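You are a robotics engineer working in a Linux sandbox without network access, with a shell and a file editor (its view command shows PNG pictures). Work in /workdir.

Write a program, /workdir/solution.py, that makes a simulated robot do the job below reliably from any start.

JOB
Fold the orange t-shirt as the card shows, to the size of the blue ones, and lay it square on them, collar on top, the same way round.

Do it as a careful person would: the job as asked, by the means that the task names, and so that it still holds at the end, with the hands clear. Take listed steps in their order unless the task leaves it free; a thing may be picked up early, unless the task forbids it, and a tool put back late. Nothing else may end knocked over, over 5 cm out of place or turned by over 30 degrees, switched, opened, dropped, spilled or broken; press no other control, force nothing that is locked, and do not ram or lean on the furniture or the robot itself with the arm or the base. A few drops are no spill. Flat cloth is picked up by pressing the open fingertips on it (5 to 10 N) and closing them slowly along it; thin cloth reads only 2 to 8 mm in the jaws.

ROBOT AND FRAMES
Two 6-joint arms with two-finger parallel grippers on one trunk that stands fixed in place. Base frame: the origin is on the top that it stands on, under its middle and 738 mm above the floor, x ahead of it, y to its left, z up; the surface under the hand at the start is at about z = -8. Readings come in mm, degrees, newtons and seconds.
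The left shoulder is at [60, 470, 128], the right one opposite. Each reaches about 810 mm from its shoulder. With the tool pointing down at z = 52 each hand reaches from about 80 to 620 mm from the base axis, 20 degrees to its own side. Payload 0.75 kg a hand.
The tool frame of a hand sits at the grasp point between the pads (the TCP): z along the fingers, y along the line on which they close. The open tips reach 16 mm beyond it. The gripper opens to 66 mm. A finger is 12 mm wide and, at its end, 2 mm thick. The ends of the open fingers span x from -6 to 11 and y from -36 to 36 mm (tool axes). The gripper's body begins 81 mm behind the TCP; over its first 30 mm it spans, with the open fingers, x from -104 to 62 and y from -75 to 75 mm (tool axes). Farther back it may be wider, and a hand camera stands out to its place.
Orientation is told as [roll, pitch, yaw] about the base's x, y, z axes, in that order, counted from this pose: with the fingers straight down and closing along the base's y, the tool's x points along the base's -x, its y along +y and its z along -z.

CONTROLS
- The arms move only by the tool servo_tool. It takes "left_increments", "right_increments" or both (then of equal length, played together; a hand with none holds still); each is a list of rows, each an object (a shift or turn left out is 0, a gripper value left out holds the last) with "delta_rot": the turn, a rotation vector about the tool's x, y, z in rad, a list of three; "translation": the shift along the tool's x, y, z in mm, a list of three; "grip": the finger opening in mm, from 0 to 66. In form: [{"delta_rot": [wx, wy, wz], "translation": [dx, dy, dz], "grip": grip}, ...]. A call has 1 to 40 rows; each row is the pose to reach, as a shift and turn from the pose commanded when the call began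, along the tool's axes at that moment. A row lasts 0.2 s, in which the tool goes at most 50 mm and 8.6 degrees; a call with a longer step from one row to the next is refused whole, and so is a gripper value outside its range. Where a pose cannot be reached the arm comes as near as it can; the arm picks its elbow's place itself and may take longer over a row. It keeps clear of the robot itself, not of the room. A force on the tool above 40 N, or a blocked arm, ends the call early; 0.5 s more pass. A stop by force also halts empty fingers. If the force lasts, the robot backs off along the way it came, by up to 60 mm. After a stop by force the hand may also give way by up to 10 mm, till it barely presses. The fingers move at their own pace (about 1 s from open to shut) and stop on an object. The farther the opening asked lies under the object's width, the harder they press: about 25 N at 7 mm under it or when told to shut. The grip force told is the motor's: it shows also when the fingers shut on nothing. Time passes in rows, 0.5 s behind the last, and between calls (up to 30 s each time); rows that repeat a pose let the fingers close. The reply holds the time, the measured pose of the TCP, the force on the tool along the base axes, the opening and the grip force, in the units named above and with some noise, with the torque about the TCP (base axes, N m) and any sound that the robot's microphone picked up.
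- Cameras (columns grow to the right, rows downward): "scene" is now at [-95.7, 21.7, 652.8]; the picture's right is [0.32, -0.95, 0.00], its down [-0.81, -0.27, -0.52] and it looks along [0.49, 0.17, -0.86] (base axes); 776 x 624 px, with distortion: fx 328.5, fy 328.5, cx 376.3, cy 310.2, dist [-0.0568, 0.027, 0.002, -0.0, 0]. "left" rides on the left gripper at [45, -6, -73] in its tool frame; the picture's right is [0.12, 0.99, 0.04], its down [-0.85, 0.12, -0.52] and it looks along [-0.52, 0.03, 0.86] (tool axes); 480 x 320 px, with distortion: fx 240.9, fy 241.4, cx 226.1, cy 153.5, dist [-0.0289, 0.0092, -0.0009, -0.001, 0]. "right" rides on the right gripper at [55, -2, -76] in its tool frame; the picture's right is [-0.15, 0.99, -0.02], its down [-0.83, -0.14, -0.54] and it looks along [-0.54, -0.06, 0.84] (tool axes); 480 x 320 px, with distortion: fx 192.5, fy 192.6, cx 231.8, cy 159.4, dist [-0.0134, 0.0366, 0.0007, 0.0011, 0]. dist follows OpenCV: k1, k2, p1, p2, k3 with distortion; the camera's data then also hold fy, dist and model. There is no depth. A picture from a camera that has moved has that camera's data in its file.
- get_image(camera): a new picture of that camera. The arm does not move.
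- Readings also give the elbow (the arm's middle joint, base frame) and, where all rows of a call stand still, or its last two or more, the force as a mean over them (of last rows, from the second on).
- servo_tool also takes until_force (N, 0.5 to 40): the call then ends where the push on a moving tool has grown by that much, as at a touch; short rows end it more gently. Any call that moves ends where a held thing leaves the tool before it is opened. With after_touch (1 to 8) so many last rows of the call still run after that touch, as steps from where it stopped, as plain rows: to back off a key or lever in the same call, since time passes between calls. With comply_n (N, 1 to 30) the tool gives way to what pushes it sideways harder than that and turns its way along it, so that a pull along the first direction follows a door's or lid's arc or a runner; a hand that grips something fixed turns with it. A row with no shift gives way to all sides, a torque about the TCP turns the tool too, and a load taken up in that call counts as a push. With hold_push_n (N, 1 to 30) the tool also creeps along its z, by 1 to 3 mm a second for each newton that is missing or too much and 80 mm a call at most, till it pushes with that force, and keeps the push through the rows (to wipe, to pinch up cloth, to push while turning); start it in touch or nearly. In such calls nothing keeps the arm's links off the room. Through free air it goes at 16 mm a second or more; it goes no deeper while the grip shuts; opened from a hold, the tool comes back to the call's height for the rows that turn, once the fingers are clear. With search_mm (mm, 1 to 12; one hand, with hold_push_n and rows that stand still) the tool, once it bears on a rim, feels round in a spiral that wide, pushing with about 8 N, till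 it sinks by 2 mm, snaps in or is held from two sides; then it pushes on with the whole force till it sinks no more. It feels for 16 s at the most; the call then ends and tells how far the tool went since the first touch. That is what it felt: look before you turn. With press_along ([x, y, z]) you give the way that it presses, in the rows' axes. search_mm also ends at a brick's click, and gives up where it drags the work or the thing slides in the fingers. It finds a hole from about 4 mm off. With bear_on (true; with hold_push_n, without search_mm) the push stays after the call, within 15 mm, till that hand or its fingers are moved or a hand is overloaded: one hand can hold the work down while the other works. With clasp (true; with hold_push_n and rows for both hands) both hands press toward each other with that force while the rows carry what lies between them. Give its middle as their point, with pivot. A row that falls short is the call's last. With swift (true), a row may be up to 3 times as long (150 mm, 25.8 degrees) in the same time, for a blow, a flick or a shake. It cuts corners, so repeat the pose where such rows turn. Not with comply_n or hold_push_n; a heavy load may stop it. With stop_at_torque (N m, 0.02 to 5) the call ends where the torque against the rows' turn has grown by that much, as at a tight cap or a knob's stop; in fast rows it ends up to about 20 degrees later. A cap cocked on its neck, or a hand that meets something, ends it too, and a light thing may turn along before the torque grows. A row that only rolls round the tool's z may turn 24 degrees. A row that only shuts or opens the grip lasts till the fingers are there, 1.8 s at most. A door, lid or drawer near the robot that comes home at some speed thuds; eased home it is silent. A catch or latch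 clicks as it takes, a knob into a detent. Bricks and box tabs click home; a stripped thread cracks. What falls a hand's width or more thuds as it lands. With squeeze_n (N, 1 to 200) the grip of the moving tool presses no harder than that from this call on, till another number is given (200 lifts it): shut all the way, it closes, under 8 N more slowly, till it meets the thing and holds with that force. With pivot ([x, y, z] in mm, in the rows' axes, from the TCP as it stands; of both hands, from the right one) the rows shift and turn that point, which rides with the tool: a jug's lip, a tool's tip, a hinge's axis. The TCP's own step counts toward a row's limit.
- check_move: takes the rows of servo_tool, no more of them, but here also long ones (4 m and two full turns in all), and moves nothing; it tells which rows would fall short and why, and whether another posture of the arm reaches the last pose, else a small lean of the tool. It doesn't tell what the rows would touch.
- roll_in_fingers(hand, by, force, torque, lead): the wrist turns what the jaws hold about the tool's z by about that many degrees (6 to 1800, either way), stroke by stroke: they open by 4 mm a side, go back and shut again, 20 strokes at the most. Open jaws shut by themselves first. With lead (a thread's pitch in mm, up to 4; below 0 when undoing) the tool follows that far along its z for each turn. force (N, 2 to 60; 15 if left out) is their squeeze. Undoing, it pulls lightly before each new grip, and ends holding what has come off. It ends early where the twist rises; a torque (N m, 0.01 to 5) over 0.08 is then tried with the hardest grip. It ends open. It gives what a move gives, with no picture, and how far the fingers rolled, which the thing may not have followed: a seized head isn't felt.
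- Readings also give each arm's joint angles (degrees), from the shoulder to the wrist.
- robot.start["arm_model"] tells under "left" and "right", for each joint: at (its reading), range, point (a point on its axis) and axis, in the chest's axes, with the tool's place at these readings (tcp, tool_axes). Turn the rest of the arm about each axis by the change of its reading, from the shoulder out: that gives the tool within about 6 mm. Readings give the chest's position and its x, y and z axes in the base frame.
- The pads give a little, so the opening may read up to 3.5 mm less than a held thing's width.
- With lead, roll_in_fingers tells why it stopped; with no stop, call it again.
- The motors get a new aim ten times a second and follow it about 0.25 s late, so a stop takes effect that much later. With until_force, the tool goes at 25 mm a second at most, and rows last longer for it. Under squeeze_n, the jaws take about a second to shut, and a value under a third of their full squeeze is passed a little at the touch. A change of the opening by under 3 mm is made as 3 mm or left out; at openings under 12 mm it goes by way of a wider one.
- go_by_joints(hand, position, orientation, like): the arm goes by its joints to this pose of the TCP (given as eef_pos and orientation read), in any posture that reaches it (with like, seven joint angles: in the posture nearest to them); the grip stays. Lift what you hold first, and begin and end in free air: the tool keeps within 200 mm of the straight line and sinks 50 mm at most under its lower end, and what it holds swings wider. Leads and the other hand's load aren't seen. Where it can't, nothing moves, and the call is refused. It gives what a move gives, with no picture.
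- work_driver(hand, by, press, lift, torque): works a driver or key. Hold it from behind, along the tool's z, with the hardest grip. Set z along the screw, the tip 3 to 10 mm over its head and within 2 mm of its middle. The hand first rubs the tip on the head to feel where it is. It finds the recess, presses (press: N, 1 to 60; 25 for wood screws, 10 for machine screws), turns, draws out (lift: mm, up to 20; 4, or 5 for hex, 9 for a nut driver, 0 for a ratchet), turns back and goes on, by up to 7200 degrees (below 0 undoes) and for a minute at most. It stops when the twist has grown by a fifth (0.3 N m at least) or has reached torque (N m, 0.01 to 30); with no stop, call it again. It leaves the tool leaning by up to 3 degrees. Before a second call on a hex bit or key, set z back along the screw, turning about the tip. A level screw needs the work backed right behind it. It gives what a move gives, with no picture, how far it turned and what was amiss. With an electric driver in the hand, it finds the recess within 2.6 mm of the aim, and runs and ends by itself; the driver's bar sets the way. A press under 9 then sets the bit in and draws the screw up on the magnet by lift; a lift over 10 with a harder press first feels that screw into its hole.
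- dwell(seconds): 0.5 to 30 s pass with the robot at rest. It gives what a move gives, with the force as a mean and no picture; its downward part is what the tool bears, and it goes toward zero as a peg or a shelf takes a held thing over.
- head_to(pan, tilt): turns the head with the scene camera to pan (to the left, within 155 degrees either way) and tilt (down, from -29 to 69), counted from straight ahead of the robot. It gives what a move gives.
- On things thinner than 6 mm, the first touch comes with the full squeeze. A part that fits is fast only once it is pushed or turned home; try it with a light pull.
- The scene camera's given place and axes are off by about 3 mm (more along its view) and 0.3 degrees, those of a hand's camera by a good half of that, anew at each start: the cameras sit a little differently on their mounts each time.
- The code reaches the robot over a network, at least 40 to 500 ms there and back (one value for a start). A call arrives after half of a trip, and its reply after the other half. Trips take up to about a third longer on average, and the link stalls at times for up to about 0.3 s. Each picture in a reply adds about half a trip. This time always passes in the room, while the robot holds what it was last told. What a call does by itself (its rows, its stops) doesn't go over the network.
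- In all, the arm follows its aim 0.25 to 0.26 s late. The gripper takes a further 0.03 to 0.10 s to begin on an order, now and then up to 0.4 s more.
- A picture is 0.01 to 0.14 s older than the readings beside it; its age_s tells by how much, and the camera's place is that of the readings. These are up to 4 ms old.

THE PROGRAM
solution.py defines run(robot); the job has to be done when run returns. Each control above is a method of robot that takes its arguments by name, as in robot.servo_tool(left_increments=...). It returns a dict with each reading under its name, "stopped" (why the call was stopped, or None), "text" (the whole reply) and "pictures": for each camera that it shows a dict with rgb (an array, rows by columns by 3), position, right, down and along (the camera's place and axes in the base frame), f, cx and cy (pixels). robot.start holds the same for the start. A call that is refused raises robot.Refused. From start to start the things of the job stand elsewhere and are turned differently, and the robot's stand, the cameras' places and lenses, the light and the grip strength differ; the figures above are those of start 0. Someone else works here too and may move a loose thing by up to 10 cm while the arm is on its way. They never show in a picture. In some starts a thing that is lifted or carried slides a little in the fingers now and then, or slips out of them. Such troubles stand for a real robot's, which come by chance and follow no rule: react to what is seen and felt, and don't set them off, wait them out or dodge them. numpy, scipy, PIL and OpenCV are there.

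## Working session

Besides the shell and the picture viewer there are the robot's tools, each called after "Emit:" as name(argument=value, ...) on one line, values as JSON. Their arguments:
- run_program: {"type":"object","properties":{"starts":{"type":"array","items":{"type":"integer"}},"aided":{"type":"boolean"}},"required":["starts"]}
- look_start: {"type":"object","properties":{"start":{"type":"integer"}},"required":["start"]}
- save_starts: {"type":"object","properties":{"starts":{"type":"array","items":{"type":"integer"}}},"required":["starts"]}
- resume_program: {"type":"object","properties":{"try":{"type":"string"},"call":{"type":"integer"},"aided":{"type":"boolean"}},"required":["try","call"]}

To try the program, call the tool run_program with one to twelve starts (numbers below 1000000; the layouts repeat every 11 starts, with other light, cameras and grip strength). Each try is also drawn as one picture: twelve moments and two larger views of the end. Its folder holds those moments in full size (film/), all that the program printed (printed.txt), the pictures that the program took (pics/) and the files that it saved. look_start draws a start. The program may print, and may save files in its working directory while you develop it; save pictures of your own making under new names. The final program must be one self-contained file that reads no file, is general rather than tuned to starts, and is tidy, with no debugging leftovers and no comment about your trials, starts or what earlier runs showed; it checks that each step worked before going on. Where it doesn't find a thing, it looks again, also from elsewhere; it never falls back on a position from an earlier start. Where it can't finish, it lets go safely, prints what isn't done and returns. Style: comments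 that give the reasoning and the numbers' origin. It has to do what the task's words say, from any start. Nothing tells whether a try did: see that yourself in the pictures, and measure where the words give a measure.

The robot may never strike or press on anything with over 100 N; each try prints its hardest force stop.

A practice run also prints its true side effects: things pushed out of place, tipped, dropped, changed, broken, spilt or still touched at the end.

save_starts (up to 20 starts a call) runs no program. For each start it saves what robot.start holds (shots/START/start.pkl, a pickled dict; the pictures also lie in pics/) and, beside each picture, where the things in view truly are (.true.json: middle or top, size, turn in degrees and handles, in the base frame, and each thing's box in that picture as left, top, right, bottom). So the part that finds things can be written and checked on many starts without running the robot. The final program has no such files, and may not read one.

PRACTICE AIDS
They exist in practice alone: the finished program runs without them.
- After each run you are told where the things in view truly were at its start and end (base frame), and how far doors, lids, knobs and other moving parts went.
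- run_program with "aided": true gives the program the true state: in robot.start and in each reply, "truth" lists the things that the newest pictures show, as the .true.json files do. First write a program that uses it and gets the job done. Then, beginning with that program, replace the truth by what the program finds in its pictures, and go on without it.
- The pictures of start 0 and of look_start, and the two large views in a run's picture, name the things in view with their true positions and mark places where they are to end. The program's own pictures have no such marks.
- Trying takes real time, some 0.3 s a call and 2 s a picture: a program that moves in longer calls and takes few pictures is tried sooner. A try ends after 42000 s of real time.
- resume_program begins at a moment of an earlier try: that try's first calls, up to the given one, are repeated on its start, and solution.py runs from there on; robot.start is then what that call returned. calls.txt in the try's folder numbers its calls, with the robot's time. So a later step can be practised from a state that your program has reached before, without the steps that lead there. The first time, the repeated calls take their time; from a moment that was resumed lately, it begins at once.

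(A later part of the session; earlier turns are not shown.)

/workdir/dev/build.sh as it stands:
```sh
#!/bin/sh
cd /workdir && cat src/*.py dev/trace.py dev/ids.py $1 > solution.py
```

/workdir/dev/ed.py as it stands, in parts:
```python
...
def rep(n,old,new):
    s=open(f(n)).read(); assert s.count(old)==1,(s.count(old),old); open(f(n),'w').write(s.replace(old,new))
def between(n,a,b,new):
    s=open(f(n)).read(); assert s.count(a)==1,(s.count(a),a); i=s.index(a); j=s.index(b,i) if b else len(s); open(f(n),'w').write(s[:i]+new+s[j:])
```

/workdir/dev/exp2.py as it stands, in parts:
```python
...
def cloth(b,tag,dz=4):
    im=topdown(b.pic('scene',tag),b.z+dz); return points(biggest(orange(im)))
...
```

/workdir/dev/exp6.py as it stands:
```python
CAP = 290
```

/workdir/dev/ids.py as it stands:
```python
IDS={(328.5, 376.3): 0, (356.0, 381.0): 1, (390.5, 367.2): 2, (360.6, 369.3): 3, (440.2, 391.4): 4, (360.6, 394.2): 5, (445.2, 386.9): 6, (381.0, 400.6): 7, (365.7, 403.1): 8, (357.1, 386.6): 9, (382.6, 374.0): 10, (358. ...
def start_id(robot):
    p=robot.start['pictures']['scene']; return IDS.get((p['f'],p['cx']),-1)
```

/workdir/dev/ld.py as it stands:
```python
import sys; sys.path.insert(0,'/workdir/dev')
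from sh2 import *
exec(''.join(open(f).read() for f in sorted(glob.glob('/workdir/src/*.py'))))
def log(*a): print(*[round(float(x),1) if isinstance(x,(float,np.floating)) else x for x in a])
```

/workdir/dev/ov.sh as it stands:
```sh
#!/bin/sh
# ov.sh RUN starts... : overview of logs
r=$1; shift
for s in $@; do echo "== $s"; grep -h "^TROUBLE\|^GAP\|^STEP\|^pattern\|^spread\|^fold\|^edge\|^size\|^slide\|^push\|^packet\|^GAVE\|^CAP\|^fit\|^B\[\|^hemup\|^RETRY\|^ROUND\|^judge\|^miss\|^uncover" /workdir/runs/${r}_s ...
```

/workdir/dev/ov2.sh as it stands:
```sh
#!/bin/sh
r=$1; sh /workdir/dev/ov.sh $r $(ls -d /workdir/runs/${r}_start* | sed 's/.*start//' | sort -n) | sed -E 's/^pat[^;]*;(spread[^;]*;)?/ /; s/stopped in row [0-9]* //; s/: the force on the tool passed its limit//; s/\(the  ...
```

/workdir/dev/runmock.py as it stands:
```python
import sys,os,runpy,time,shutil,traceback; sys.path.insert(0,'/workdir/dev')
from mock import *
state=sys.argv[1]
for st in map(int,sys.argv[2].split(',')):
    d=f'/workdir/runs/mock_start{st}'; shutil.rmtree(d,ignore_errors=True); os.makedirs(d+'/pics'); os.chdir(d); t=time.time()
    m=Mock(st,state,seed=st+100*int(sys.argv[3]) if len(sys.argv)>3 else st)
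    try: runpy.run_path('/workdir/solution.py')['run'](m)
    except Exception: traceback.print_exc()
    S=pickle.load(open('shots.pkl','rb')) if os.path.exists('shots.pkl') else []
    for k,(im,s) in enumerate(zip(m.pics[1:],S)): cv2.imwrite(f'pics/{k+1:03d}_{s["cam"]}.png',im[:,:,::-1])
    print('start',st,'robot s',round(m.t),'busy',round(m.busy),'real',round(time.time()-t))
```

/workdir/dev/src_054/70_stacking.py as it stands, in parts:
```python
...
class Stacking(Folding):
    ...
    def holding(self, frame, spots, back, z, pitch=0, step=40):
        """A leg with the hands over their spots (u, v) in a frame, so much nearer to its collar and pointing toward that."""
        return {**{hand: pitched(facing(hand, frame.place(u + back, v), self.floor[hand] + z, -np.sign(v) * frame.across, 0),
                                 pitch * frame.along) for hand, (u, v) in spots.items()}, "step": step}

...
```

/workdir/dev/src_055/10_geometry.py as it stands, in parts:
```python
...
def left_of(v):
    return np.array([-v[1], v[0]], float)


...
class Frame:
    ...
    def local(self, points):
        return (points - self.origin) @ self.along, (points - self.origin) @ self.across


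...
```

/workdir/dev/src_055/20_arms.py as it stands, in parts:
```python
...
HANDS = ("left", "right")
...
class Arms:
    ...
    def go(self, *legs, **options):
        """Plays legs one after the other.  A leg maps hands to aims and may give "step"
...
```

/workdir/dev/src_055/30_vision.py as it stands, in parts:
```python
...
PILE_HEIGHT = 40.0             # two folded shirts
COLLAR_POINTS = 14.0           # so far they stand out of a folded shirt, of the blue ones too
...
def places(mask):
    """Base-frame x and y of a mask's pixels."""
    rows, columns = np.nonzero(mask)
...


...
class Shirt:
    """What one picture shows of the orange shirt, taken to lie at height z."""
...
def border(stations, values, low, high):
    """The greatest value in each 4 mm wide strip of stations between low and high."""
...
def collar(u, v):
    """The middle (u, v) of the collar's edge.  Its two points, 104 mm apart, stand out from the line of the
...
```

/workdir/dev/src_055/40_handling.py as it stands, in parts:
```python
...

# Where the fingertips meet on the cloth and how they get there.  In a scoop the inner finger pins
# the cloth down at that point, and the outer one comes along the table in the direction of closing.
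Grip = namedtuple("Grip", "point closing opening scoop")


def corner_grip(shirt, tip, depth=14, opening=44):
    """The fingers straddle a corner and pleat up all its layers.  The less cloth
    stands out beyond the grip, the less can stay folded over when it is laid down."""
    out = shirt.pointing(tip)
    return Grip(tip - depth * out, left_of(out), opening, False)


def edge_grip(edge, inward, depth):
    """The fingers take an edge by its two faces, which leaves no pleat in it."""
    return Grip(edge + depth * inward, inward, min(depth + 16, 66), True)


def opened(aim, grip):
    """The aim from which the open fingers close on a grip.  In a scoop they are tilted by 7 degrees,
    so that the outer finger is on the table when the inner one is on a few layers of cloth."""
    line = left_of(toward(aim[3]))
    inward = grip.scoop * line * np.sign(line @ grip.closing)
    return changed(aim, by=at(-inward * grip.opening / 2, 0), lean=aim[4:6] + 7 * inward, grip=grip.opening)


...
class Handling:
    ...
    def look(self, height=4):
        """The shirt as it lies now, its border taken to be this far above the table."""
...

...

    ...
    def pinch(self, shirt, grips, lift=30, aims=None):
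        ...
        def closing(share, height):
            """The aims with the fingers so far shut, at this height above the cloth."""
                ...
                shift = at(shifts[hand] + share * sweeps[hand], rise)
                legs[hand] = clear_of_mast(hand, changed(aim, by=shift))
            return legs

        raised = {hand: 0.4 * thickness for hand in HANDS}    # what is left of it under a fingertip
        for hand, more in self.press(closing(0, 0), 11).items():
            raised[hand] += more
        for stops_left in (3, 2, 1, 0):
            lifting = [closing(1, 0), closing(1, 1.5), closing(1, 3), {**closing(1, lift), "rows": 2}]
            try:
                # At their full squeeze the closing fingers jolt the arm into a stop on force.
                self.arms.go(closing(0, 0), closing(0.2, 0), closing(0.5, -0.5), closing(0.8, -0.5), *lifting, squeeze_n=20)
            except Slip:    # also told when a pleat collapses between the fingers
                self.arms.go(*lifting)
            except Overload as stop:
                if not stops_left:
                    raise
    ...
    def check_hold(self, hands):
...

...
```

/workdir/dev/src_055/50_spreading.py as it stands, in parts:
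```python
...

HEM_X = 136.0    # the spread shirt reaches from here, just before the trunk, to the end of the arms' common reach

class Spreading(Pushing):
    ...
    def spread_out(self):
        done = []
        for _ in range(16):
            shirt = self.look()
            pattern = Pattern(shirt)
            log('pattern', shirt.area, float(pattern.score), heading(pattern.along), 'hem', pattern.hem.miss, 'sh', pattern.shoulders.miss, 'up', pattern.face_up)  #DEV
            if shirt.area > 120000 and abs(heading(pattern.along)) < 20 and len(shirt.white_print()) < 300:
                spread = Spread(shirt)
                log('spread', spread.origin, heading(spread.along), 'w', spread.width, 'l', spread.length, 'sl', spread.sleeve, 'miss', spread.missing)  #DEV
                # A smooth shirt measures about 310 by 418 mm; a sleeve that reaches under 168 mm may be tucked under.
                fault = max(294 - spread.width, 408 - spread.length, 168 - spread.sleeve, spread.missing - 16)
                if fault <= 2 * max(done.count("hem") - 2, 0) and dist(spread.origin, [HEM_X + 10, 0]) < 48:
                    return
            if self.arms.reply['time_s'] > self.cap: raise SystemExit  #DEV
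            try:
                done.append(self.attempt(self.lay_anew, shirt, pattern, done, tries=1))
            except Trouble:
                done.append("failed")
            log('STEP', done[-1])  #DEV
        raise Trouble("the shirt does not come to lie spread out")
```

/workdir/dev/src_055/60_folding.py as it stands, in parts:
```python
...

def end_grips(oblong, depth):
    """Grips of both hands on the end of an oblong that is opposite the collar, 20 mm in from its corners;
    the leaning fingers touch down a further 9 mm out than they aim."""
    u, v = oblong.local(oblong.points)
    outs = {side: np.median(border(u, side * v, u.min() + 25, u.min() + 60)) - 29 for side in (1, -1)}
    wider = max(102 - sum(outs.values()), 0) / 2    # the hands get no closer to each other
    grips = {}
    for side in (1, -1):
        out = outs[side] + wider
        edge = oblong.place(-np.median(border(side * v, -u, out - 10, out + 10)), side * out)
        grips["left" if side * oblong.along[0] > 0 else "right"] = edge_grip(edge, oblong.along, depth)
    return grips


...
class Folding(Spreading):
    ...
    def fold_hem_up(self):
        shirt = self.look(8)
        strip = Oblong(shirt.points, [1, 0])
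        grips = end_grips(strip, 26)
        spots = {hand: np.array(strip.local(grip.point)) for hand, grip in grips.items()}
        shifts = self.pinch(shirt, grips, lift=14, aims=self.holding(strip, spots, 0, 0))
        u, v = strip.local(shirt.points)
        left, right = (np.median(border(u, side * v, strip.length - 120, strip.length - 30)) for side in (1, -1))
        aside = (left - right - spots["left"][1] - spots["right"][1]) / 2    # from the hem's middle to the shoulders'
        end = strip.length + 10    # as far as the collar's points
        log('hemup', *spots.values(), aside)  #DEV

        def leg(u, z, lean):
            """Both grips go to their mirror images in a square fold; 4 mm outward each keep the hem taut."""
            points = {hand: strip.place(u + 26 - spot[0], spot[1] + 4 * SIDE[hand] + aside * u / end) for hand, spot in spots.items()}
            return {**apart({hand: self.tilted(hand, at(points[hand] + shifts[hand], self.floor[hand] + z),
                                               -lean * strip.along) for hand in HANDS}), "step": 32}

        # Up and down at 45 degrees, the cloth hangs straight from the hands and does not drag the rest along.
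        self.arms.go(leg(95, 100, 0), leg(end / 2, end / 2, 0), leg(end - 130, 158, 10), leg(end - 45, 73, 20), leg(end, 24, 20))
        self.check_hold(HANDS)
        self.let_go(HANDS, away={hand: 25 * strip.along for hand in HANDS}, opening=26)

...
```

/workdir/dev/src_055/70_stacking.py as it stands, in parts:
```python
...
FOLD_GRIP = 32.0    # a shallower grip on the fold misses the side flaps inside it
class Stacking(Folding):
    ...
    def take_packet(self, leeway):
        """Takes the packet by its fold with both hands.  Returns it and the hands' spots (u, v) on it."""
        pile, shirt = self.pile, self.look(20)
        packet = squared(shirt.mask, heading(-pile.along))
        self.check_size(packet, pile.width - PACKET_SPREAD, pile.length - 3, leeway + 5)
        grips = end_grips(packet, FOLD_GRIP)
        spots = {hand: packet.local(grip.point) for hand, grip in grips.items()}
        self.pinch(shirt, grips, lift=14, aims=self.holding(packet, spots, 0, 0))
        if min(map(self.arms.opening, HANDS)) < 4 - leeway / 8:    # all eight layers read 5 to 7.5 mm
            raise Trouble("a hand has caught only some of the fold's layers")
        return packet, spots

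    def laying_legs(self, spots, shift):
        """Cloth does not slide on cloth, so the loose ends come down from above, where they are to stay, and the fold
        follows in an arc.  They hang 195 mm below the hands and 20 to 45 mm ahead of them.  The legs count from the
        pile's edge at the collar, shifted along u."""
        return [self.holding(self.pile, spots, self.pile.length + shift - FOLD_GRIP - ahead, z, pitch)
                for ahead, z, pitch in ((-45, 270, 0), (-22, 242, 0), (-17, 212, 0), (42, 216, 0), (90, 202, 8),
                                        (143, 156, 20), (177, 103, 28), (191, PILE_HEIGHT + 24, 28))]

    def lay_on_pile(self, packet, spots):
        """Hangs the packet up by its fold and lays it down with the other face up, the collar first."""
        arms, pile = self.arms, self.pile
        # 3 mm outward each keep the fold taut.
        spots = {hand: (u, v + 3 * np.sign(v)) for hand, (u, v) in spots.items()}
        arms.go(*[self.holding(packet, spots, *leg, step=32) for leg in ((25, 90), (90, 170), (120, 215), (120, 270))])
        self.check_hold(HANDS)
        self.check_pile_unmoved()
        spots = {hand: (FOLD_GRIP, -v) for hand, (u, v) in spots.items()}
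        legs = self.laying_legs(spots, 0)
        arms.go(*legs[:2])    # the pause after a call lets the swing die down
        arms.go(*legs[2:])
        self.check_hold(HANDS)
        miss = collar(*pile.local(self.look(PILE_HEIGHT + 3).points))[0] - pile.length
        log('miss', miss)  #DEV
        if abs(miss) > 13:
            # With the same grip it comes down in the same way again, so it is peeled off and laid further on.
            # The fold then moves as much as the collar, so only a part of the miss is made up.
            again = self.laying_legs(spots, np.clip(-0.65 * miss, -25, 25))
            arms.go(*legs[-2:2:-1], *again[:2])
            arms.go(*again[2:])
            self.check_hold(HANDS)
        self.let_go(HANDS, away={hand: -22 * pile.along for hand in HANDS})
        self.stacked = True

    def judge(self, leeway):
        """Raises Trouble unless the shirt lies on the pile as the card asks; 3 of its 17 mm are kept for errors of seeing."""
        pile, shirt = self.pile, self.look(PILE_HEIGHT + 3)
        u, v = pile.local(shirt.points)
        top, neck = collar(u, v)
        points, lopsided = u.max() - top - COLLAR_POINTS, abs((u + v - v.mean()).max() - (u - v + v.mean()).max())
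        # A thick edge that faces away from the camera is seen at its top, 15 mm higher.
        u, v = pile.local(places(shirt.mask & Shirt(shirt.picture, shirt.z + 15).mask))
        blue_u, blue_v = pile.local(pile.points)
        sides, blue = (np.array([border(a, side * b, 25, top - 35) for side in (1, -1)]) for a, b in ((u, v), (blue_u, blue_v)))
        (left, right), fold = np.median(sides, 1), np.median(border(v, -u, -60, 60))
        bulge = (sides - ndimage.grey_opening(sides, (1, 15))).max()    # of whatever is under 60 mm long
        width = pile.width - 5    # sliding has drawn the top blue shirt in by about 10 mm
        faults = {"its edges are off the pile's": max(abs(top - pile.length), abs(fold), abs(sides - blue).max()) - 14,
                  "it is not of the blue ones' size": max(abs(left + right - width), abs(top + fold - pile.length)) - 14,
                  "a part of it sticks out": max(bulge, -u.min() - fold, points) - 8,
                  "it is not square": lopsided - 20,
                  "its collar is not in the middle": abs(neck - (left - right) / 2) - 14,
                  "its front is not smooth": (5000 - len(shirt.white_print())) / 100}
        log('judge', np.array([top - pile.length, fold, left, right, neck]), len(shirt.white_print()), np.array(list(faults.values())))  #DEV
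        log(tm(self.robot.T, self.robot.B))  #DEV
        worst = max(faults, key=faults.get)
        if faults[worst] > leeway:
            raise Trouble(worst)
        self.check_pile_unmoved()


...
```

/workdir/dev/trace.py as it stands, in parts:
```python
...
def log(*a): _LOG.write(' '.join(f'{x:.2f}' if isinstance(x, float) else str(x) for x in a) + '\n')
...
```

```bash
cd /workdir && cat > /tmp/e.py <<'E'
exec(open('/workdir/dev/ed.py').read())
rep(40,'''# Where the fingertips meet on the cloth and how they get there.  In a scoop the inner finger pins
# the cloth down at that point, and the outer one comes along the table in the direction of closing.
Grip = namedtuple("Grip", "point closing opening scoop")''','''# Where the fingertips meet on the cloth and how they get there.  In a scoop the inner finger pins
# the cloth down at that point, and the outer one comes along the table in the direction of closing.
# For that the hand is tilted by so many degrees as the cloth raises the inner finger.
Grip = namedtuple("Grip", "point closing opening scoop tilt")''')
rep(40,"left_of(out), opening, False)","left_of(out), opening, False, 0)")
rep(40,'''def edge_grip(edge, inward, depth):''','''def edge_grip(edge, inward, depth, tilt=2):''')
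rep(40,"min(depth + 16, 66), True)","min(depth + 16, 66), True, tilt)")
rep(40,'''    """The aim from which the open fingers close on a grip.  In a scoop they are tilted by 7 degrees,
    so that the outer finger is on the table when the inner one is on a few layers of cloth."""''','''    """The aim from which the open fingers close on a grip."""''')
rep(40,"aim[4:6] + 7 * inward","aim[4:6] + grip.tilt * inward")
rep(40,"lifting = [closing(1, 0), closing(1, 1.5)","lifting = [closing(1, 0), closing(1, 0.5), closing(1, 1.5)")
rep(60,"def end_grips(oblong, depth):","def end_grips(oblong, depth, tilt):")
rep(60,"edge_grip(edge, oblong.along, depth)","edge_grip(edge, oblong.along, depth, tilt)")
rep(60,"end_grips(strip, 26)","end_grips(strip, 26, tilt=4)")
rep(70,"end_grips(packet, FOLD_GRIP)","end_grips(packet, FOLD_GRIP, tilt=7)")
rep(60,"end = strip.length + 10    # as far as the collar's points","end = strip.length + COLLAR_POINTS + 4    # the hem slides back by as much")
rep(50,"HEM_X = 136.0 ","HEM_X = 144.0 ")
rep(50,"[HEM_X + 10, 0]","[HEM_X - 8, 0]")
between(70,"    def laying_legs(","    def lay_on_pile(",'''    def laying_legs(self, spots, shift):
        """Cloth does not slide on cloth, so the loose ends come down from above, where they are to stay, and the fold
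        follows in an arc.  They hang 195 mm below the hands and 20 to 45 mm ahead of them.  The legs count from the
        pile's edge at the collar, shifted by (u, v)."""
        spots = {hand: (self.pile.length + shift[0], shift[1] - v) for hand, (_, v) in spots.items()}
        return [self.holding(self.pile, spots, -ahead, z, pitch)
                for ahead, z, pitch in ((-45, 270, 0), (-22, 242, 0), (-17, 212, 0), (42, 216, 0), (90, 202, 8),
                                        (143, 156, 20), (177, 103, 28), (191, PILE_HEIGHT + 24, 28))]

    def laid_points(self, shirt):
        """u and v of the shirt on the pile.  A thick edge that faces away from the camera is seen at its top, 15 mm higher."""
        return self.pile.local(places(shirt.mask & Shirt(shirt.picture, shirt.z + 15).mask))

    def side_edges(self, laid, low, high):
        """How far out the left and the right edge lie between two values of u: of the laid shirt and of the blue one."""
        return [np.array([border(u, side * v, low, high) for side in (1, -1)]) for u, v in (laid, self.pile.local(self.pile.points))]

''')
between(70,"        spots = {hand: (FOLD_GRIP, -v)","            arms.go(*legs[-2:2:-1]",'''        legs = self.laying_legs(spots, (0, 0))
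        arms.go(*legs[:2])    # the pause after a call lets the swing die down
        arms.go(*legs[2:])
        self.check_hold(HANDS)
        shirt = self.look(PILE_HEIGHT + 3)
        top = collar(*pile.local(shirt.points))[0]
        # The hands hide the first 70 mm.
        left, right = np.subtract(*self.side_edges(self.laid_points(shirt), 70, top - 35)).mean(1)
        miss = np.array([top - pile.length, (left - right) / 2])
        log('miss', miss)  #DEV
        if abs(miss[0]) > 9 or abs(miss[1]) > 5:
            # With the same grip it comes down in the same way again, so it is peeled off and laid so much further on.
            # The fold then moves as much as the collar, so only a part of the miss is made up.
            again = self.laying_legs(spots, np.clip(-miss * [0.65, 0.85], -25, 25))
''')
between(70,"        # A thick edge that faces away from the camera is seen at its top, 15 mm higher.\n        u, v","        (left, right), fold",'''        u, v = self.laid_points(shirt)
        sides, blue = self.side_edges((u, v), 25, top - 35)
''')
rep(70,"abs(neck - (left - right) / 2) - 14","abs(neck - (left - right) / 2) - 17")
E
python3 /tmp/e.py; cat dev/ed.py; sed -n 45,110p src/70_stacking.py
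```

```text
import glob
def f(n): return glob.glob(f'/workdir/src/{n}_*.py')[0]
def rep(n,old,new):
    s=open(f(n)).read(); assert s.count(old)==1,(s.count(old),old); open(f(n),'w').write(s.replace(old,new))
def between(n,a,b,new):
    s=open(f(n)).read(); assert s.count(a)==1,(s.count(a),a); i=s.index(a); j=s.index(b,i) if b else len(s); open(f(n),'w').write(s[:i]+new+s[j:])
        if min(map(self.arms.opening, HANDS)) < 4 - leeway / 8:    # all eight layers read 5 to 7.5 mm
            raise Trouble("a hand has caught only some of the fold's layers")
        return packet, spots

    def laying_legs(self, spots, shift):
        """Cloth does not slide on cloth, so the loose ends come down from above, where they are to stay, and the fold
        follows in an arc.  They hang 195 mm below the hands and 20 to 45 mm ahead of them.  The legs count from the
        pile's edge at the collar, shifted by (u, v)."""
        spots = {hand: (self.pile.length + shift[0], shift[1] - v) for hand, (_, v) in spots.items()}
        return [self.holding(self.pile, spots, -ahead, z, pitch)
                for ahead, z, pitch in ((-45, 270, 0), (-22, 242, 0), (-17, 212, 0), (42, 216, 0), (90, 202, 8),
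                                        (143, 156, 20), (177, 103, 28), (191, PILE_HEIGHT + 24, 28))]

    def laid_points(self, shirt):
        """u and v of the shirt on the pile.  A thick edge that faces away from the camera is seen at its top, 15 mm higher."""
        return self.pile.local(places(shirt.mask & Shirt(shirt.picture, shirt.z + 15).mask))

    def side_edges(self, laid, low, high):
        """How far out the left and the right edge lie between two values of u: of the laid shirt and of the blue one."""
        return [np.array([border(u, side * v, low, high) for side in (1, -1)]) for u, v in (laid, self.pile.local(self.pile.points))]

    def lay_on_pile(self, packet, spots):
        """Hangs the packet up by its fold and lays it down with the other face up, the collar first."""
        arms, pile = self.arms, self.pile
        # 3 mm outward each keep the fold taut.
        spots = {hand: (u, v + 3 * np.sign(v)) for hand, (u, v) in spots.items()}
        arms.go(*[self.holding(packet, spots, *leg, step=32) for leg in ((25, 90), (90, 170), (120, 215), (120, 270))])
        self.check_hold(HANDS)
        self.check_pile_unmoved()
        legs = self.laying_legs(spots, (0, 0))
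        arms.go(*legs[:2])    # the pause after a call lets the swing die down
        arms.go(*legs[2:])
        self.check_hold(HANDS)
        shirt = self.look(PILE_HEIGHT + 3)
        top = collar(*pile.local(shirt.points))[0]
        # The hands hide the first 70 mm.
        left, right = np.subtract(*self.side_edges(self.laid_points(shirt), 70, top - 35)).mean(1)
        miss = np.array([top - pile.length, (left - right) / 2])
        log('miss', miss)  #DEV
        if abs(miss[0]) > 9 or abs(miss[1]) > 5:
            # With the same grip it comes down in the same way again, so it is peeled off and laid so much further on.
            # The fold then moves as much as the collar, so only a part of the miss is made up.
            again = self.laying_legs(spots, np.clip(-miss * [0.65, 0.85], -25, 25))
            arms.go(*legs[-2:2:-1], *again[:2])
            arms.go(*again[2:])
            self.check_hold(HANDS)
        self.let_go(HANDS, away={hand: -22 * pile.along for hand in HANDS})
        self.stacked = True

    def judge(self, leeway):
        """Raises Trouble unless the shirt lies on the pile as the card asks; 3 of its 17 mm are kept for errors of seeing."""
        pile, shirt = self.pile, self.look(PILE_HEIGHT + 3)
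        u, v = pile.local(shirt.points)
        top, neck = collar(u, v)
        points, lopsided = u.max() - top - COLLAR_POINTS, abs((u + v - v.mean()).max() - (u - v + v.mean()).max())
        u, v = self.laid_points(shirt)
        sides, blue = self.side_edges((u, v), 25, top - 35)
        (left, right), fold = np.median(sides, 1), np.median(border(v, -u, -60, 60))
        bulge = (sides - ndimage.grey_opening(sides, (1, 15))).max()    # of whatever is under 60 mm long
        width = pile.width - 5    # sliding has drawn the top blue shirt in by about 10 mm
        faults = {"its edges are off the pile's": max(abs(top - pile.length), abs(fold), abs(sides - blue).max()) - 14,
                  "it is not of the blue ones' size": max(abs(left + right - width), abs(top + fold - pile.length)) - 14,
                  "a part of it sticks out": max(bulge, -u.min() - fold, points) - 8,
                  "it is not square": lopsided - 20,
                  "its collar is not in the middle": abs(neck - (left - right) / 2) - 17,
                  "its front is not smooth": (5000 - len(shirt.white_print())) / 100}
```

```bash
cd /workdir && sh dev/build.sh dev/exp7.py && timeout 500 python3 dev/runmock.py down 0,6 2>&1 | grep -v '^[0-9]* t=' | grep -E 'GAP|TROUB|RETRY|miss|Trace|Error|judge|ROUND' | cut -c1-160 | head -30; cat dev/exp7.py | head -30
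```

```text
CAP = 260; LAST_ROUND = 150
Job.spread_out = lambda self: self.robot.r.flat(110, 0)
```

```bash
cd /workdir && cat dev/runmock.py; timeout 500 python3 dev/runmock.py down 0,6 2>&1 | tail -20 | cut -c1-200
```

```text
import sys,os,runpy,time,shutil,traceback; sys.path.insert(0,'/workdir/dev')
from mock import *
state=sys.argv[1]
for st in map(int,sys.argv[2].split(',')):
    d=f'/workdir/runs/mock_start{st}'; shutil.rmtree(d,ignore_errors=True); os.makedirs(d+'/pics'); os.chdir(d); t=time.time()
    m=Mock(st,state,seed=st+100*int(sys.argv[3]) if len(sys.argv)>3 else st)
    try: runpy.run_path('/workdir/solution.py')['run'](m)
    except Exception: traceback.print_exc()
    S=pickle.load(open('shots.pkl','rb')) if os.path.exists('shots.pkl') else []
    for k,(im,s) in enumerate(zip(m.pics[1:],S)): cv2.imwrite(f'pics/{k+1:03d}_{s["cam"]}.png',im[:,:,::-1])
    print('start',st,'robot s',round(m.t),'busy',round(m.busy),'real',round(time.time()-t))
Not done: the orange shirt does not lie neatly on the pile: its front is not smooth.
Not done: the pile is not back in its place as it should be: the orange shirt has been rumpled on the way.
start 0 robot s 297 busy 75 real 17
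Not done: the orange shirt does not lie neatly on the pile: its front is not smooth.
Not done: the pile is not back in its place as it should be: the orange shirt has been rumpled on the way.
start 6 robot s 282 busy 75 real 17
```

```bash
cd /workdir && grep -hE 'GAP|TROUB|RETRY|^miss|judge \[|ROUND' runs/mock_start[06]/log.txt | cut -c1-160 | head; cp -r src dev/src_056; echo 'CAP = 900' > dev/exp6.py; sh dev/build.sh dev/exp6.py
```

```text
ROUND 0 11.20 0.00
RETRY it is folded to 141 by 426 mm, with 11 mm sticking out
ROUND 1 58.60 0.00
RETRY it is folded to 141 by 428 mm, with 15 mm sticking out
ROUND 2 93.40 0.00
RETRY it is folded to 140 by 428 mm, with 15 mm sticking out
ROUND 3 128.20 0.00
RETRY it is folded to 140 by 427 mm, with 10 mm sticking out
ROUND 4 163.20 0.00
miss [-17.2   3.4]
```

Emit:
run_program(starts=[57,58,59,60,61,62,63,64,65,66,67,68], aided=true)

```text
start 57: the program ran to its end; ended at 947 s after 432 calls; force stops 1, the hardest at 49 N; side effects: cp pile was pushed out of place; picture: runs/056_start57/film.png
truly, at the start (base frame, mm): orange t-shirt middle [322.0, -84.0, 22.0], its own corners (two of the hem, then the upper outer ends) [[342.0, -37.0, -5.0], [336.0, -102.0, -6.0], [341.0, -170.0, -6.0], [286.0, -18.0, -6.0]], the middle of its top edge [306.0, -139.0, 15.0], 20% lying open; folded blue t-shirt middle [297.0, 303.0, 23.0]; folded blue t-shirt middle [289.0, 306.0, 3.0]
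truly, at the end (base frame, mm): orange t-shirt middle [249.0, -49.0, 1.0], its own corners (two of the hem, then the upper outer ends) [[176.0, 219.0, -5.0], [380.0, 8.0, 13.0], [207.0, -267.0, -5.0], [380.0, 24.0, -6.0]], the middle of its top edge [293.0, -188.0, -5.0], 52% lying open; folded blue t-shirt middle [318.0, 366.0, 19.0]; folded blue t-shirt middle [312.0, 366.0, 1.0]

start 58: the program ran to its end; ended at 291 s after 170 calls; force stops 0; side effects: none; picture: runs/056_start58/film.png
truly, at the start (base frame, mm): orange t-shirt middle [327.0, -115.0, 22.0], its own corners (two of the hem, then the upper outer ends) [[343.0, -65.0, -5.0], [344.0, -131.0, -6.0], [356.0, -198.0, -6.0], [284.0, -52.0, -6.0]], the middle of its top edge [318.0, -171.0, 15.0], 20% lying open; folded blue t-shirt middle [337.0, 285.0, 23.0]; folded blue t-shirt middle [329.0, 287.0, 3.0]
truly, at the end (base frame, mm): orange t-shirt middle [334.0, 280.0, 41.0], its own corners (two of the hem, then the upper outer ends) [[257.0, 203.0, 41.0], [213.0, 292.0, 41.0], [316.0, 299.0, 38.0], [311.0, 331.0, 48.0]], the middle of its top edge [240.0, 219.0, 39.0], 26% lying open; folded blue t-shirt middle [327.0, 271.0, 19.0]; folded blue t-shirt middle [319.0, 272.0, 1.0]

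start 59: the program ran to its end; ended at 761 s after 381 calls; force stops 0; side effects: none; picture: runs/056_start59/film.png
truly, at the start (base frame, mm): orange t-shirt middle [270.0, 207.0, 26.0], its own corners (two of the hem, then the upper outer ends) [[267.0, 156.0, -1.0], [251.0, 219.0, -2.0], [224.0, 282.0, -2.0], [327.0, 157.0, -2.0]], the middle of its top edge [267.0, 264.0, 19.0], 20% lying open; clothes peg box middle [752.0, -453.0, 47.0], turned -96.0 degrees; folded blue t-shirt middle [133.0, -166.0, 27.0]; folded blue t-shirt middle [140.0, -170.0, 7.0]
truly, at the end (base frame, mm): orange t-shirt middle [119.0, -175.0, 47.0], its own corners (two of the hem, then the upper outer ends) [[198.0, -121.0, 40.0], [186.0, -239.0, 37.0], [189.0, -229.0, 57.0], [154.0, -211.0, 45.0]], the middle of its top edge [238.0, -152.0, 34.0], 27% lying open; folded blue t-shirt middle [133.0, -167.0, 22.0]; folded blue t-shirt middle [138.0, -173.0, 5.0]

start 60: the program ran to its end; ended at 916 s after 435 calls; force stops 0; side effects: cp pile was pushed out of place; picture: runs/056_start60/film.png
truly, at the start (base frame, mm): orange t-shirt middle [314.0, -116.0, 19.0], its own corners (two of the hem, then the upper outer ends) [[317.0, -65.0, -8.0], [334.0, -128.0, -9.0], [362.0, -190.0, -8.0], [257.0, -67.0, -8.0]], the middle of its top edge [318.0, -173.0, 12.0], 21% lying open; folded blue t-shirt middle [357.0, 276.0, 20.0]; folded blue t-shirt middle [356.0, 284.0, 0.0]
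truly, at the end (base frame, mm): orange t-shirt middle [305.0, -196.0, 18.0], its own corners (two of the hem, then the upper outer ends) [[299.0, -78.0, -8.0], [389.0, -67.0, -8.0], [270.0, -141.0, -9.0], [278.0, -192.0, 8.0]], the middle of its top edge [245.0, -174.0, -2.0], 27% lying open; folded blue t-shirt middle [315.0, 373.0, 16.0]; folded blue t-shirt middle [312.0, 375.0, -1.0]

start 61: the program ran to its end; ended at 902 s after 427 calls; force stops 0; side effects: none; picture: runs/056_start61/film.png
truly, at the start (base frame, mm): orange t-shirt middle [270.0, 3.0, 24.0], its own corners (two of the hem, then the upper outer ends) [[277.0, 54.0, -3.0], [289.0, -11.0, -4.0], [312.0, -75.0, -3.0], [217.0, 57.0, -3.0]], the middle of its top edge [270.0, -54.0, 17.0], 20% lying open; folded blue t-shirt middle [293.0, 385.0, 25.0]; folded blue t-shirt middle [287.0, 390.0, 5.0]
truly, at the end (base frame, mm): orange t-shirt middle [285.0, -136.0, 6.0], its own corners (two of the hem, then the upper outer ends) [[158.0, 15.0, -3.0], [426.0, 84.0, -2.0], [451.0, -267.0, 10.0], [114.0, -266.0, 15.0]], the middle of its top edge [289.0, -163.0, 2.0], 69% lying open; folded blue t-shirt middle [316.0, 375.0, 22.0]; folded blue t-shirt middle [308.0, 384.0, 4.0]

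start 62: the program ran to its end; ended at 926 s after 488 calls; force stops 0; side effects: none; picture: runs/056_start62/film.png
truly, at the start (base frame, mm): orange t-shirt middle [252.0, 54.0, 23.0], its own corners (two of the hem, then the upper outer ends) [[249.0, 2.0, -5.0], [232.0, 66.0, -5.0], [205.0, 128.0, -5.0], [309.0, 4.0, -5.0]], the middle of its top edge [248.0, 111.0, 16.0], 20% lying open; folding card middle [693.0, -21.0, 127.0], turned -84.0 degrees; folded blue t-shirt middle [310.0, -434.0, 24.0]; folded blue t-shirt middle [318.0, -436.0, 4.0]
truly, at the end (base frame, mm): orange t-shirt middle [301.0, -27.0, 2.0], its own corners (two of the hem, then the upper outer ends) [[192.0, -122.0, -1.0], [152.0, 138.0, 13.0], [422.0, 140.0, 5.0], [356.0, -172.0, -5.0]], the middle of its top edge [485.0, -31.0, 5.0], 71% lying open; folded blue t-shirt middle [310.0, -434.0, 24.0]; folded blue t-shirt middle [318.0, -436.0, 4.0]; flower pot middle [636.0, 605.0, 40.0], turned -32.0 degrees

start 63: the program ran to its end; ended at 436 s after 230 calls; force stops 0; side effects: none; picture: runs/056_start63/film.png
truly, at the start (base frame, mm): orange t-shirt middle [264.0, 207.0, 28.0], its own corners (two of the hem, then the upper outer ends) [[238.0, 163.0, 0.0], [252.0, 227.0, 0.0], [256.0, 295.0, 0.0], [292.0, 137.0, 0.0]], the middle of its top edge [286.0, 260.0, 21.0], 20% lying open; clothes peg box middle [742.0, -438.0, 49.0], turned -97.0 degrees; folded blue t-shirt middle [187.0, -200.0, 29.0]; folded blue t-shirt middle [191.0, -207.0, 9.0]; folding card middle [674.0, 180.0, 132.0], turned -88.0 degrees
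truly, at the end (base frame, mm): orange t-shirt middle [179.0, -195.0, 47.0], its own corners (two of the hem, then the upper outer ends) [[299.0, -185.0, 50.0], [283.0, -283.0, 45.0], [215.0, -146.0, 51.0], [207.0, -234.0, 46.0]], the middle of its top edge [281.0, -213.0, 48.0], 26% lying open; folded blue t-shirt middle [186.0, -191.0, 25.0]; folded blue t-shirt middle [189.0, -198.0, 7.0]

start 64: the program ran to its end; ended at 296 s after 165 calls; force stops 0; side effects: none; picture: runs/056_start64/film.png
truly, at the start (base frame, mm): orange t-shirt middle [308.0, -261.0, 26.0], its own corners (two of the hem, then the upper outer ends) [[343.0, -224.0, -2.0], [316.0, -283.0, -2.0], [296.0, -349.0, -2.0], [296.0, -186.0, -2.0]], the middle of its top edge [274.0, -307.0, 19.0], 20% lying open; folded blue t-shirt middle [266.0, 215.0, 27.0]; folded blue t-shirt middle [258.0, 213.0, 7.0]
truly, at the end (base frame, mm): orange t-shirt middle [278.0, 218.0, 48.0], its own corners (two of the hem, then the upper outer ends) [[249.0, 108.0, 45.0], [192.0, 170.0, 45.0], [287.0, 168.0, 43.0], [222.0, 227.0, 55.0]], the middle of its top edge [225.0, 124.0, 48.0], 26% lying open; folded blue t-shirt middle [277.0, 210.0, 23.0]; folded blue t-shirt middle [266.0, 208.0, 5.0]

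start 65: the program ran to its end; ended at 886 s after 452 calls; force stops 0; side effects: none; picture: runs/056_start65/film.png
truly, at the start (base frame, mm): orange t-shirt middle [298.0, -19.0, 26.0], its own corners (two of the hem, then the upper outer ends) [[311.0, 31.0, -1.0], [315.0, -35.0, -2.0], [330.0, -101.0, -2.0], [252.0, 41.0, -2.0]], the middle of its top edge [291.0, -75.0, 19.0], 20% lying open; folded blue t-shirt middle [422.0, 362.0, 27.0]; folded blue t-shirt middle [414.0, 362.0, 7.0]
truly, at the end (base frame, mm): orange t-shirt middle [426.0, 354.0, 43.0], its own corners (two of the hem, then the upper outer ends) [[363.0, 266.0, 40.0], [305.0, 331.0, 46.0], [439.0, 296.0, 45.0], [360.0, 376.0, 42.0]], the middle of its top edge [340.0, 292.0, 40.0], 25% lying open; folded blue t-shirt middle [422.0, 351.0, 22.0]; folded blue t-shirt middle [416.0, 352.0, 5.0]

start 66: the program ran to its end; ended at 358 s after 210 calls; force stops 0; side effects: none; picture: runs/056_start66/film.png
truly, at the start (base frame, mm): orange t-shirt middle [190.0, 219.0, 20.0], its own corners (two of the hem, then the upper outer ends) [[198.0, 168.0, -7.0], [168.0, 226.0, -7.0], [128.0, 282.0, -7.0], [256.0, 182.0, -7.0]], the middle of its top edge [175.0, 274.0, 13.0], 20% lying open; folded blue t-shirt middle [224.0, -185.0, 21.0]; folded blue t-shirt middle [230.0, -190.0, 1.0]; folding card middle [648.0, 192.0, 124.0], turned -81.0 degrees; clothes peg box middle [790.0, -413.0, 42.0], turned -90.0 degrees
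truly, at the end (base frame, mm): orange t-shirt middle [217.0, -167.0, 40.0], its own corners (two of the hem, then the upper outer ends) [[310.0, -117.0, 40.0], [289.0, -232.0, 37.0], [251.0, -135.0, 39.0], [249.0, -217.0, 36.0]], the middle of its top edge [338.0, -174.0, 28.0], 27% lying open; folded blue t-shirt middle [244.0, -164.0, 16.0]; folded blue t-shirt middle [250.0, -168.0, -1.0]

start 67: the program ran to its end; ended at 929 s after 496 calls; force stops 1, the hardest at 40 N; side effects: cp pile was pushed out of place; picture: runs/056_start67/film.png
truly, at the start (base frame, mm): orange t-shirt middle [172.0, 118.0, 26.0], its own corners (two of the hem, then the upper outer ends) [[178.0, 66.0, -1.0], [150.0, 126.0, -2.0], [113.0, 183.0, -2.0], [237.0, 78.0, -2.0]], the middle of its top edge [159.0, 173.0, 19.0], 20% lying open; folded blue t-shirt middle [262.0, -213.0, 27.0]; folded blue t-shirt middle [269.0, -219.0, 7.0]; clothes peg box middle [763.0, -483.0, 47.0], turned -94.0 degrees
truly, at the end (base frame, mm): orange t-shirt middle [244.0, -10.0, 8.0], its own corners (two of the hem, then the upper outer ends) [[204.0, 242.0, 9.0], [318.0, 105.0, -1.0], [242.0, -200.0, 9.0], [410.0, 33.0, 2.0]], the middle of its top edge [258.0, -173.0, 17.0], 57% lying open; folded blue t-shirt middle [318.0, -378.0, 24.0]; folded blue t-shirt middle [325.0, -383.0, 6.0]

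start 68: the program ran to its end; ended at 931 s after 450 calls; force stops 3, the hardest at 50 N; side effects: cp pile was pushed out of place; picture: runs/056_start68/film.png
truly, at the start (base frame, mm): orange t-shirt middle [322.0, -84.0, 22.0], its own corners (two of the hem, then the upper outer ends) [[342.0, -37.0, -5.0], [336.0, -102.0, -6.0], [341.0, -170.0, -6.0], [286.0, -18.0, -6.0]], the middle of its top edge [306.0, -139.0, 15.0], 20% lying open; folded blue t-shirt middle [297.0, 303.0, 23.0]; folded blue t-shirt middle [289.0, 306.0, 3.0]
truly, at the end (base frame, mm): orange t-shirt middle [239.0, -72.0, 5.0], its own corners (two of the hem, then the upper outer ends) [[218.0, 85.0, -5.0], [235.0, 143.0, 1.0], [411.0, -37.0, -1.0], [269.0, -195.0, 7.0]], the middle of its top edge [265.0, -208.0, -3.0], 52% lying open; folded blue t-shirt middle [313.0, 372.0, 18.0]; folded blue t-shirt middle [305.0, 375.0, 1.0]
```

```bash
cd /workdir; sh dev/ov2.sh 056 2400
```

```text
== 57 ROUND 0 16 0 heap diagonal sideways hem size 0 w 167 l 428 b9;size -1 w 173 l 204 b6 size 1 w 177 l 204 b6;miss [3 -5];judge [6 -16 96 91 -10 ] 5312 [5 -1 0 -7 -4 -3];neck(216,-7) hem[(215,84),(201,-92)] top43;RETRY its edges are off the pile's;ROUND 1 305 0;uncover 3528 0 55;!put_aside r-empty;uncover 3557 0 51;!put_aside r-empty;uncover 3546 0 48;!put_aside r-empty;uncover 3523 0 44;RETRY the orange shirt does not come off the pile;ROUND 2 361 0 heap diagonal diagonal heap diagonal diagonal sideways hem size 1 w 162 l 429 b5;size 2 w 166 l 209 b2;size 4 w 170 l 212 b3;!eased right;miss [5 1];judge [6 -15 88 85 -2 ] 5551 [1 -4 -0 -5 -13 -5];neck(217,6) hem[(218,61),(210,-68)] top50;RETRY its edges are off the pile's;ROUND 3 837 1;uncover 3470 0 55 heap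 diagonal CAP; 
== 58 ROUND 0 14 0 heap diagonal sideways hem size 1 w 161 l 426 b8;size -1 w 168 l 218 b6 size 1 w 171 l 217 b2;miss [-1 -2 ];judge [-0 -1 82 86 -2 ] 5220 [-9 -10 -3 -19 -16 -2];neck(214,4) hem[(207,26),(202,-73)] top47;neck(213,16) hem[(204,37),(205,-62)] top46; 
== 59 ROUND 0 13 0 heap diagonal !lay_anew l-empty;failed hem sideways hem !fold_left_side l-empty;!fold_left_side l-empty size 3 w 163 l 426 b6;size 5 w 169 l 206 b4 size 168 w 175 l 215 b5;miss [7 12];judge [2 -1 91 89 -2 ] 5462 [-0 -7 -5 3 -13 -4];neck(203,52) hem[(190,73),(167,-37)] top57;RETRY it is not square;ROUND 1 372 0;uncover 3481 0 55 heap diagonal diagonal shoulders hem size 4 w 158 l 426 b6;size 11 w 167 l 196 b4;size 170 w 169 l 215 b7;!take_packet r-empty;size 166 w 169 l 212 b9;miss [7 4];judge [8 0 88 89 2 ] 5352 [-0 -5 -3 -17 -14 -3];neck(216,5) hem[(179,40),(154,-74)] top55;neck(214,19) hem[(175,51),(159,-66)] top55; 
== 60 ROUND 0 17 0 heap diagonal sideways hem size 1 w 150 l 425 b9;size 0 w 163 l 208 b4 size 1 w 165 l 207 b4;!take_packet a hand has caught only some of the fold's layers;size -0 w 163 l 207 b3;miss [-0 1];judge [0 4 84 78 -6 ] 0 [23 -4 4 -1 -7 50 ];neck(211,-11) hem[(188,76),(179,-6)] top52;RETRY its front is not smooth;ROUND 1 317 0;uncover 2770 0 55 heap diagonal diagonal shoulders hem size -2 w 153 l 425 b29;RETRY it is folded to 153 by 425 mm, with 29 mm sticking out;ROUND 2 577 0 diagonal diagonal hem size 1 w 164 l 418 b5;size 8 w 167 l 212 b2;size -0 w 171 l 205 b2;miss [3 5];judge [0 3 93 87 -6 ] 5475 [1 -4 -1 -5 -7 -4];neck(209,-7) hem[(200,49),(185,-66)] top50;RETRY its edges are off the pile's;ROUND 3 865 1;uncover 3448 0 55 heap CAP; 
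== 61 ROUND 0 13 0 heap diagonal hem size 8 w 157 l 417 b21;RETRY it is folded to 158 by 417 mm, with 21 mm sticking out;ROUND 1 161 0 diagonal diagonal shoulders hem size 0 w 166 l 428 b3;size -0 w 173 l 200 b7 size 2 w 177 l 202 b5;miss [-14 2];judge [-6 10 90 93 -10 ] 4921 [-2 -1 4 -18 -8 0];neck(204,-15) hem[(188,30),(173,-39)] top56;RETRY a part of it sticks out;ROUND 2 463 0;uncover 3440 0 55 diagonal diagonal diagonal hem diagonal diagonal shoulders hem sideways CAP; 
== 62 ROUND 0 13 0 heap diagonal hem !fold_right_side l-empty;size 7 w 180 l 420 b11;RETRY it is folded to 181 by 421 mm, with 12 mm sticking out;ROUND 1 173 0 diagonal diagonal shoulders hem hem hem shoulders hem hem size 4 w 177 l 430 b2;RETRY it is folded to 178 by 430 mm, with 2 mm sticking out;ROUND 2 514 0 diagonal shoulders hem size 6 w 176 l 440 b4;RETRY it is folded to 176 by 440 mm, with 5 mm sticking out;ROUND 3 654 0 diagonal shoulders hem size -0 w 179 l 431 b11;RETRY it is folded to 179 by 432 mm, with 11 mm sticking out;ROUND 4 796 1 shoulders sideways hem hem hem CAP; 
== 63 ROUND 0 12 0 heap diagonal shoulders hem hem hem shoulders hem hem size -2 w 160 l 434 b6;size -4 w 169 l 208 b8 size 172 w 171 l 225 b7;miss [4 -4];judge [6 -10 87 91 -6 ] 5128 [-3 -9 -5 -12 -13 -1];neck(208,-6) hem[(221,26),(220,-72)] top48;neck(205,12) hem[(215,44),(225,-55)] top48; 
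== 64 ROUND 0 12 0 heap diagonal sideways hem size 2 w 172 l 434 b4;size 1 w 170 l 213 b7 size 5 w 172 l 217 b6;miss [-3 2];judge [0 -6 90 88 6 ] 5704 [-2 -8 -3 -9 -11 -7 ];neck(211,13) hem[(210,43),(193,-41)] top47;neck(210,22) hem[(208,51),(195,-33)] top48; 
== 65 ROUND 0 13 0 heap diagonal hem size -0 w 128 l 426 b20;RETRY it is folded to 128 by 427 mm, with 21 mm sticking out;ROUND 1 164 0 diagonal diagonal shoulders hem size 0 w 161 l 432 b7;size -1 w 171 l 207 b3 size -0 w 171 l 204 b4;miss [2 5 ];judge [2 2 95 85 10 ] 6033 [0 -8 -5 -16 -12 -10];neck(211,28) hem[(198,64),(165,-32)] top49;RETRY its edges are off the pile's;ROUND 2 451 0;uncover 3579 0 55;!put_aside r-empty;uncover 3550 0 51;!put_aside r-empty;uncover 3562 0 48;!put_aside r-empty;uncover 3567 0 44;!put_aside r-empty;RETRY the orange shirt does not come off the pile;ROUND 3 499 0;uncover 3548 0 55;!put_aside r-empty;uncover 3544 0 51;!put_aside r-empty;uncover 3539 0 48;!put_aside r-empty;uncover 3528 0 44;RETRY the orange shirt does not come off the pile;ROUND 4 551 0 diagonal sideways hem sideways hem size -5 w 155 l 426 b6;size -4 w 162 l 217 b1;size 1 w 166 l 213 b2;miss [-8 -7 ];judge [1 -11 86 83 -2 ] 6071 [-2 -3 -5 -19 -13 -10];neck(213,-2) hem[(210,32),(216,-54)] top46;neck(212,10) hem[(207,44),(220,-42)] top47; 
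== 66 ROUND 0 12 0 heap diagonal shoulders hem !fold_right_side l-empty;!fold_right_side l-empty;size -0 w 160 l 430 b1;!fold_hem_up l-empty;!fold_hem_up l-empty;size 0 w 174 l 204 b3 size 164 w 172 l 206 b4;miss [-9 -1];judge [-3 13 85 94 -2 ] 5033 [-0 -4 -1 -18 -14 -0];neck(206,-1) hem[(172,55),(158,-60)] top51;neck(202,-4) hem[(171,52),(156,-64)] top52; 
== 67 ROUND 0 11 0 !lay_anew l-empty;failed heap diagonal shoulders !lay_anew l-empty;failed hem size 2 w 158 l 428 b2;size 9 w 176 l 204 b3;RETRY it is folded to 177 by 205 mm, with 4 mm sticking out;ROUND 1 234 0 heap GAP -5 118;!lay_anew (right hand) at 40 N ;failed heap diagonal sideways hem !fold_left_side l-empty;size 4 w 156 l 422 b4;size 4 w 163 l 210 b3 size 175 w 168 l 210 b5;!take_packet a hand has caught only some of the fold's layers;size 175 w 166 l 207 b2;!take_packet a hand has caught only some of the fold's layers;RETRY a hand has caught only some of the fold's layers;ROUND 2 554 0 heap diagonal hem sideways hem size -2 w 164 l 422 b4;size -1 w 170 l 201 b4;size 164 w 174 l 213 b7;!take_packet a hand has caught only some of the fold's layers;size 164 w 174 l 210 b4;!take_packet a hand has caught only some of the fold's layers;RETRY a hand has caught only some of the fold's layers;ROUND 3 845 1 heap diagonal CAP; 
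== 68 ROUND 0 15 0 heap diagonal hem size 3 w 149 l 434 b7;size 9 w 166 l 208 b4 size 5 w 167 l 208 b4;!eased right;!eased right;miss [-22 -4];judge [2 -0 89 85 -2 ] 3505 [-2 -9 2 -8 -13 14];neck(210,6) hem[(216,63),(189,-55)] top54;RETRY its front is not smooth;ROUND 1 262 0;uncover 3428 0 55 heap diagonal sideways hem size 3 w 156 l 429 b7;size 4 w 167 l 207 b2;size -0 w 174 l 211 b3;!eased right;miss [-14 -17];judge [-11 13 94 77 -14 ] 5997 [10 -12 5 -7 5 -10 ];neck(195,-14) hem[(204,42),(176,-32)] top65;RETRY its edges are off the pile's;ROUND 2 551 0;uncover 3080 0 55 heap diagonal diagonal diagonal diagonal diagonal diagonal CAP; 
```

```bash
cd /workdir && python3 dev/pin.py 056 x | cut -c1-170; python3 dev/pin.py 056 | awk '{print $3,$4}' | sort | uniq -c; cat dev/fp.py
```

```text
57 367 take_pack r [ 193 -257   94    5   30] Fh 5 Fp [7, 19] z 11.6 pr [ 0.1 -3.8 -5.7] op 5.0 row4:49
58 41 pass_on l [282  62 -73   0   0] Fh 5 Fp [13] z -0.2 pr [ 0.5  1.6 -5.5] op 3.2 row3:slip
59 53 hang l [ 375  -68 -107   -4  -18] Fh 2 Fp [13] z 8.2 pr [ 0.8  2.1 -4.8] op 0.0
59 105 fold_side l [482 172   1   0  -2] Fh 4 Fp [10, 14] z 1.7 pr [ 0.6  1.3 -7.1] op 0.0
59 115 fold_side l [462 164   0   0  -2] Fh 4 Fp [14] z 2.8 pr [ 0.5  0.7 -1.8] op 0.0
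59 337 take_pack r [390 116  80  -2  30] Fh 2 Fp [11] z 9.8 pr [ 0.4  4.8 -8.5] op 0.0
62 70 fold_side l [ 148 -151  -39   15  -12] Fh 4 Fp [8, 13] z -1.0 pr [ 0.5  1.5 -5.3] op 0.7
66 93 fold_side l [ 120 -140  -46    8  -11] Fh 2 Fp [10, 14] z 5.9 pr [ 0.4  1.2 -6.7] op 0.0
66 103 fold_side l [ 118 -135  -60    7  -11] Fh 0 Fp [13, 16] z 5.3 pr [ 0.4 -0.3 -5.8] op 0.0
66 123 fold_hem_ l [122  55 -91   4 -29] Fh 4 Fp [18, 16] z 6.4 pr [ 0.4 -0.6 -2.2] op 0.6
66 133 fold_hem_ l [121  50 -91   4 -29] Fh 4 Fp [24, 12] z 6.5 pr [ 0.4  3.2 -2.7] op 0.0
67 72 hang l [514 126 -56   3  -8] Fh 0 Fp [9, 13] z 3.0 pr [ 0.7  1.6 -4.5] op 0.0
67 216 fold_side l [486 198   3   0  -2] Fh 4 Fp [16, 15] z -0.1 pr [ 0.5  0.2 -3.9] op 0.0
67 321 pass_on l [356  37 -90   0   1] Fh 1 Fp [11] z 1.2 pr [ 0.6  4.  -4.6] op 2.5 row2:slip
68 117 take_pack r [ 186 -247   96    4   30] Fh 6 Fp [6, 10] z 10.8 pr [ 0.1  4.9 -4.2] op 4.5 row4:50 row5:48
68 264 take_pack r [ 191 -238   90    7   29] Fh 4 Fp [3, 22] z 10.7 pr [ 0.1 -7.5 -4.8] op 6.4 row3:50
     20 fold_hem_ l
     20 fold_hem_ r
     56 fold_side l
     56 fold_side r
     70 hang l
     70 hang r
     33 lay_diago l
     15 lay_diago r
     47 pass_on l
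     48 pass_on r
     21 take_pack l
     21 take_pack r
# fp.py run start:call:hand ... : hand picture at hover + scene crop before/after
exec(open('/workdir/dev/ld.py').read())
run=sys.argv[1]; ims=[]
for spec in sys.argv[2:]:
    st,n,h=spec.split(':'); n=int(n); hand={'l':'left','r':'right'}[h]
    d=dirs(run,st)[0]; S=shots(d)
    hs=[s for s in S if s['cam']==hand and s['n']>n][0]
    before=[s for s in S if s['cam']=='scene' and s['n']<n][-1]; after=[s for s in S if s['cam']=='scene' and s['n']>n][0]
    c=hs['note'][1]
    row=[]
    for s in (before,after):
        p=load(s); v=plane_view(p,c+60,(121,121),s['z']+4).astype(np.uint8); v=cv2.resize(v,(242,242))[...,::-1].copy()
        for m in [m for m in before["marks"] if dist(m[0],c)<60]:
            q=((c+60-m)[:,::-1]*2).astype(int); cv2.line(v,tuple(q[0]),tuple(q[1]),(255,255,0),1)
        row.append(v)
    p=load(hs); v=p['rgb'][...,::-1].copy()
    for m in [m for m in before["marks"] if dist(m[0],c)<60]:
        q=project(p,np.column_stack([m+hs['note'][0],[hs['z']+2]*2])).astype(int); cv2.line(v,tuple(q[0]),tuple(q[1]),(255,255,0),2)
    v=cv2.resize(v,(363,242)); cv2.putText(v,f"{spec} {hs['note'][0]}",(3,14),0,0.5,(0,255,0),1)
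    ims.append(np.hstack([row[0],v,row[1]]))
if len(ims)%2: ims.append(0*ims[0])
cv2.imwrite('/workdir/pics/a.png',np.vstack([np.hstack(ims[i:i+2]) for i in range(0,len(ims),2)]))
```

```bash
cd /workdir && python3 dev/fp.py 056 59:105:l 59:115:l 62:70:l 66:93:l 66:103:l 66:123:l 67:72:l 67:216:l
```

```text
(no output)
```

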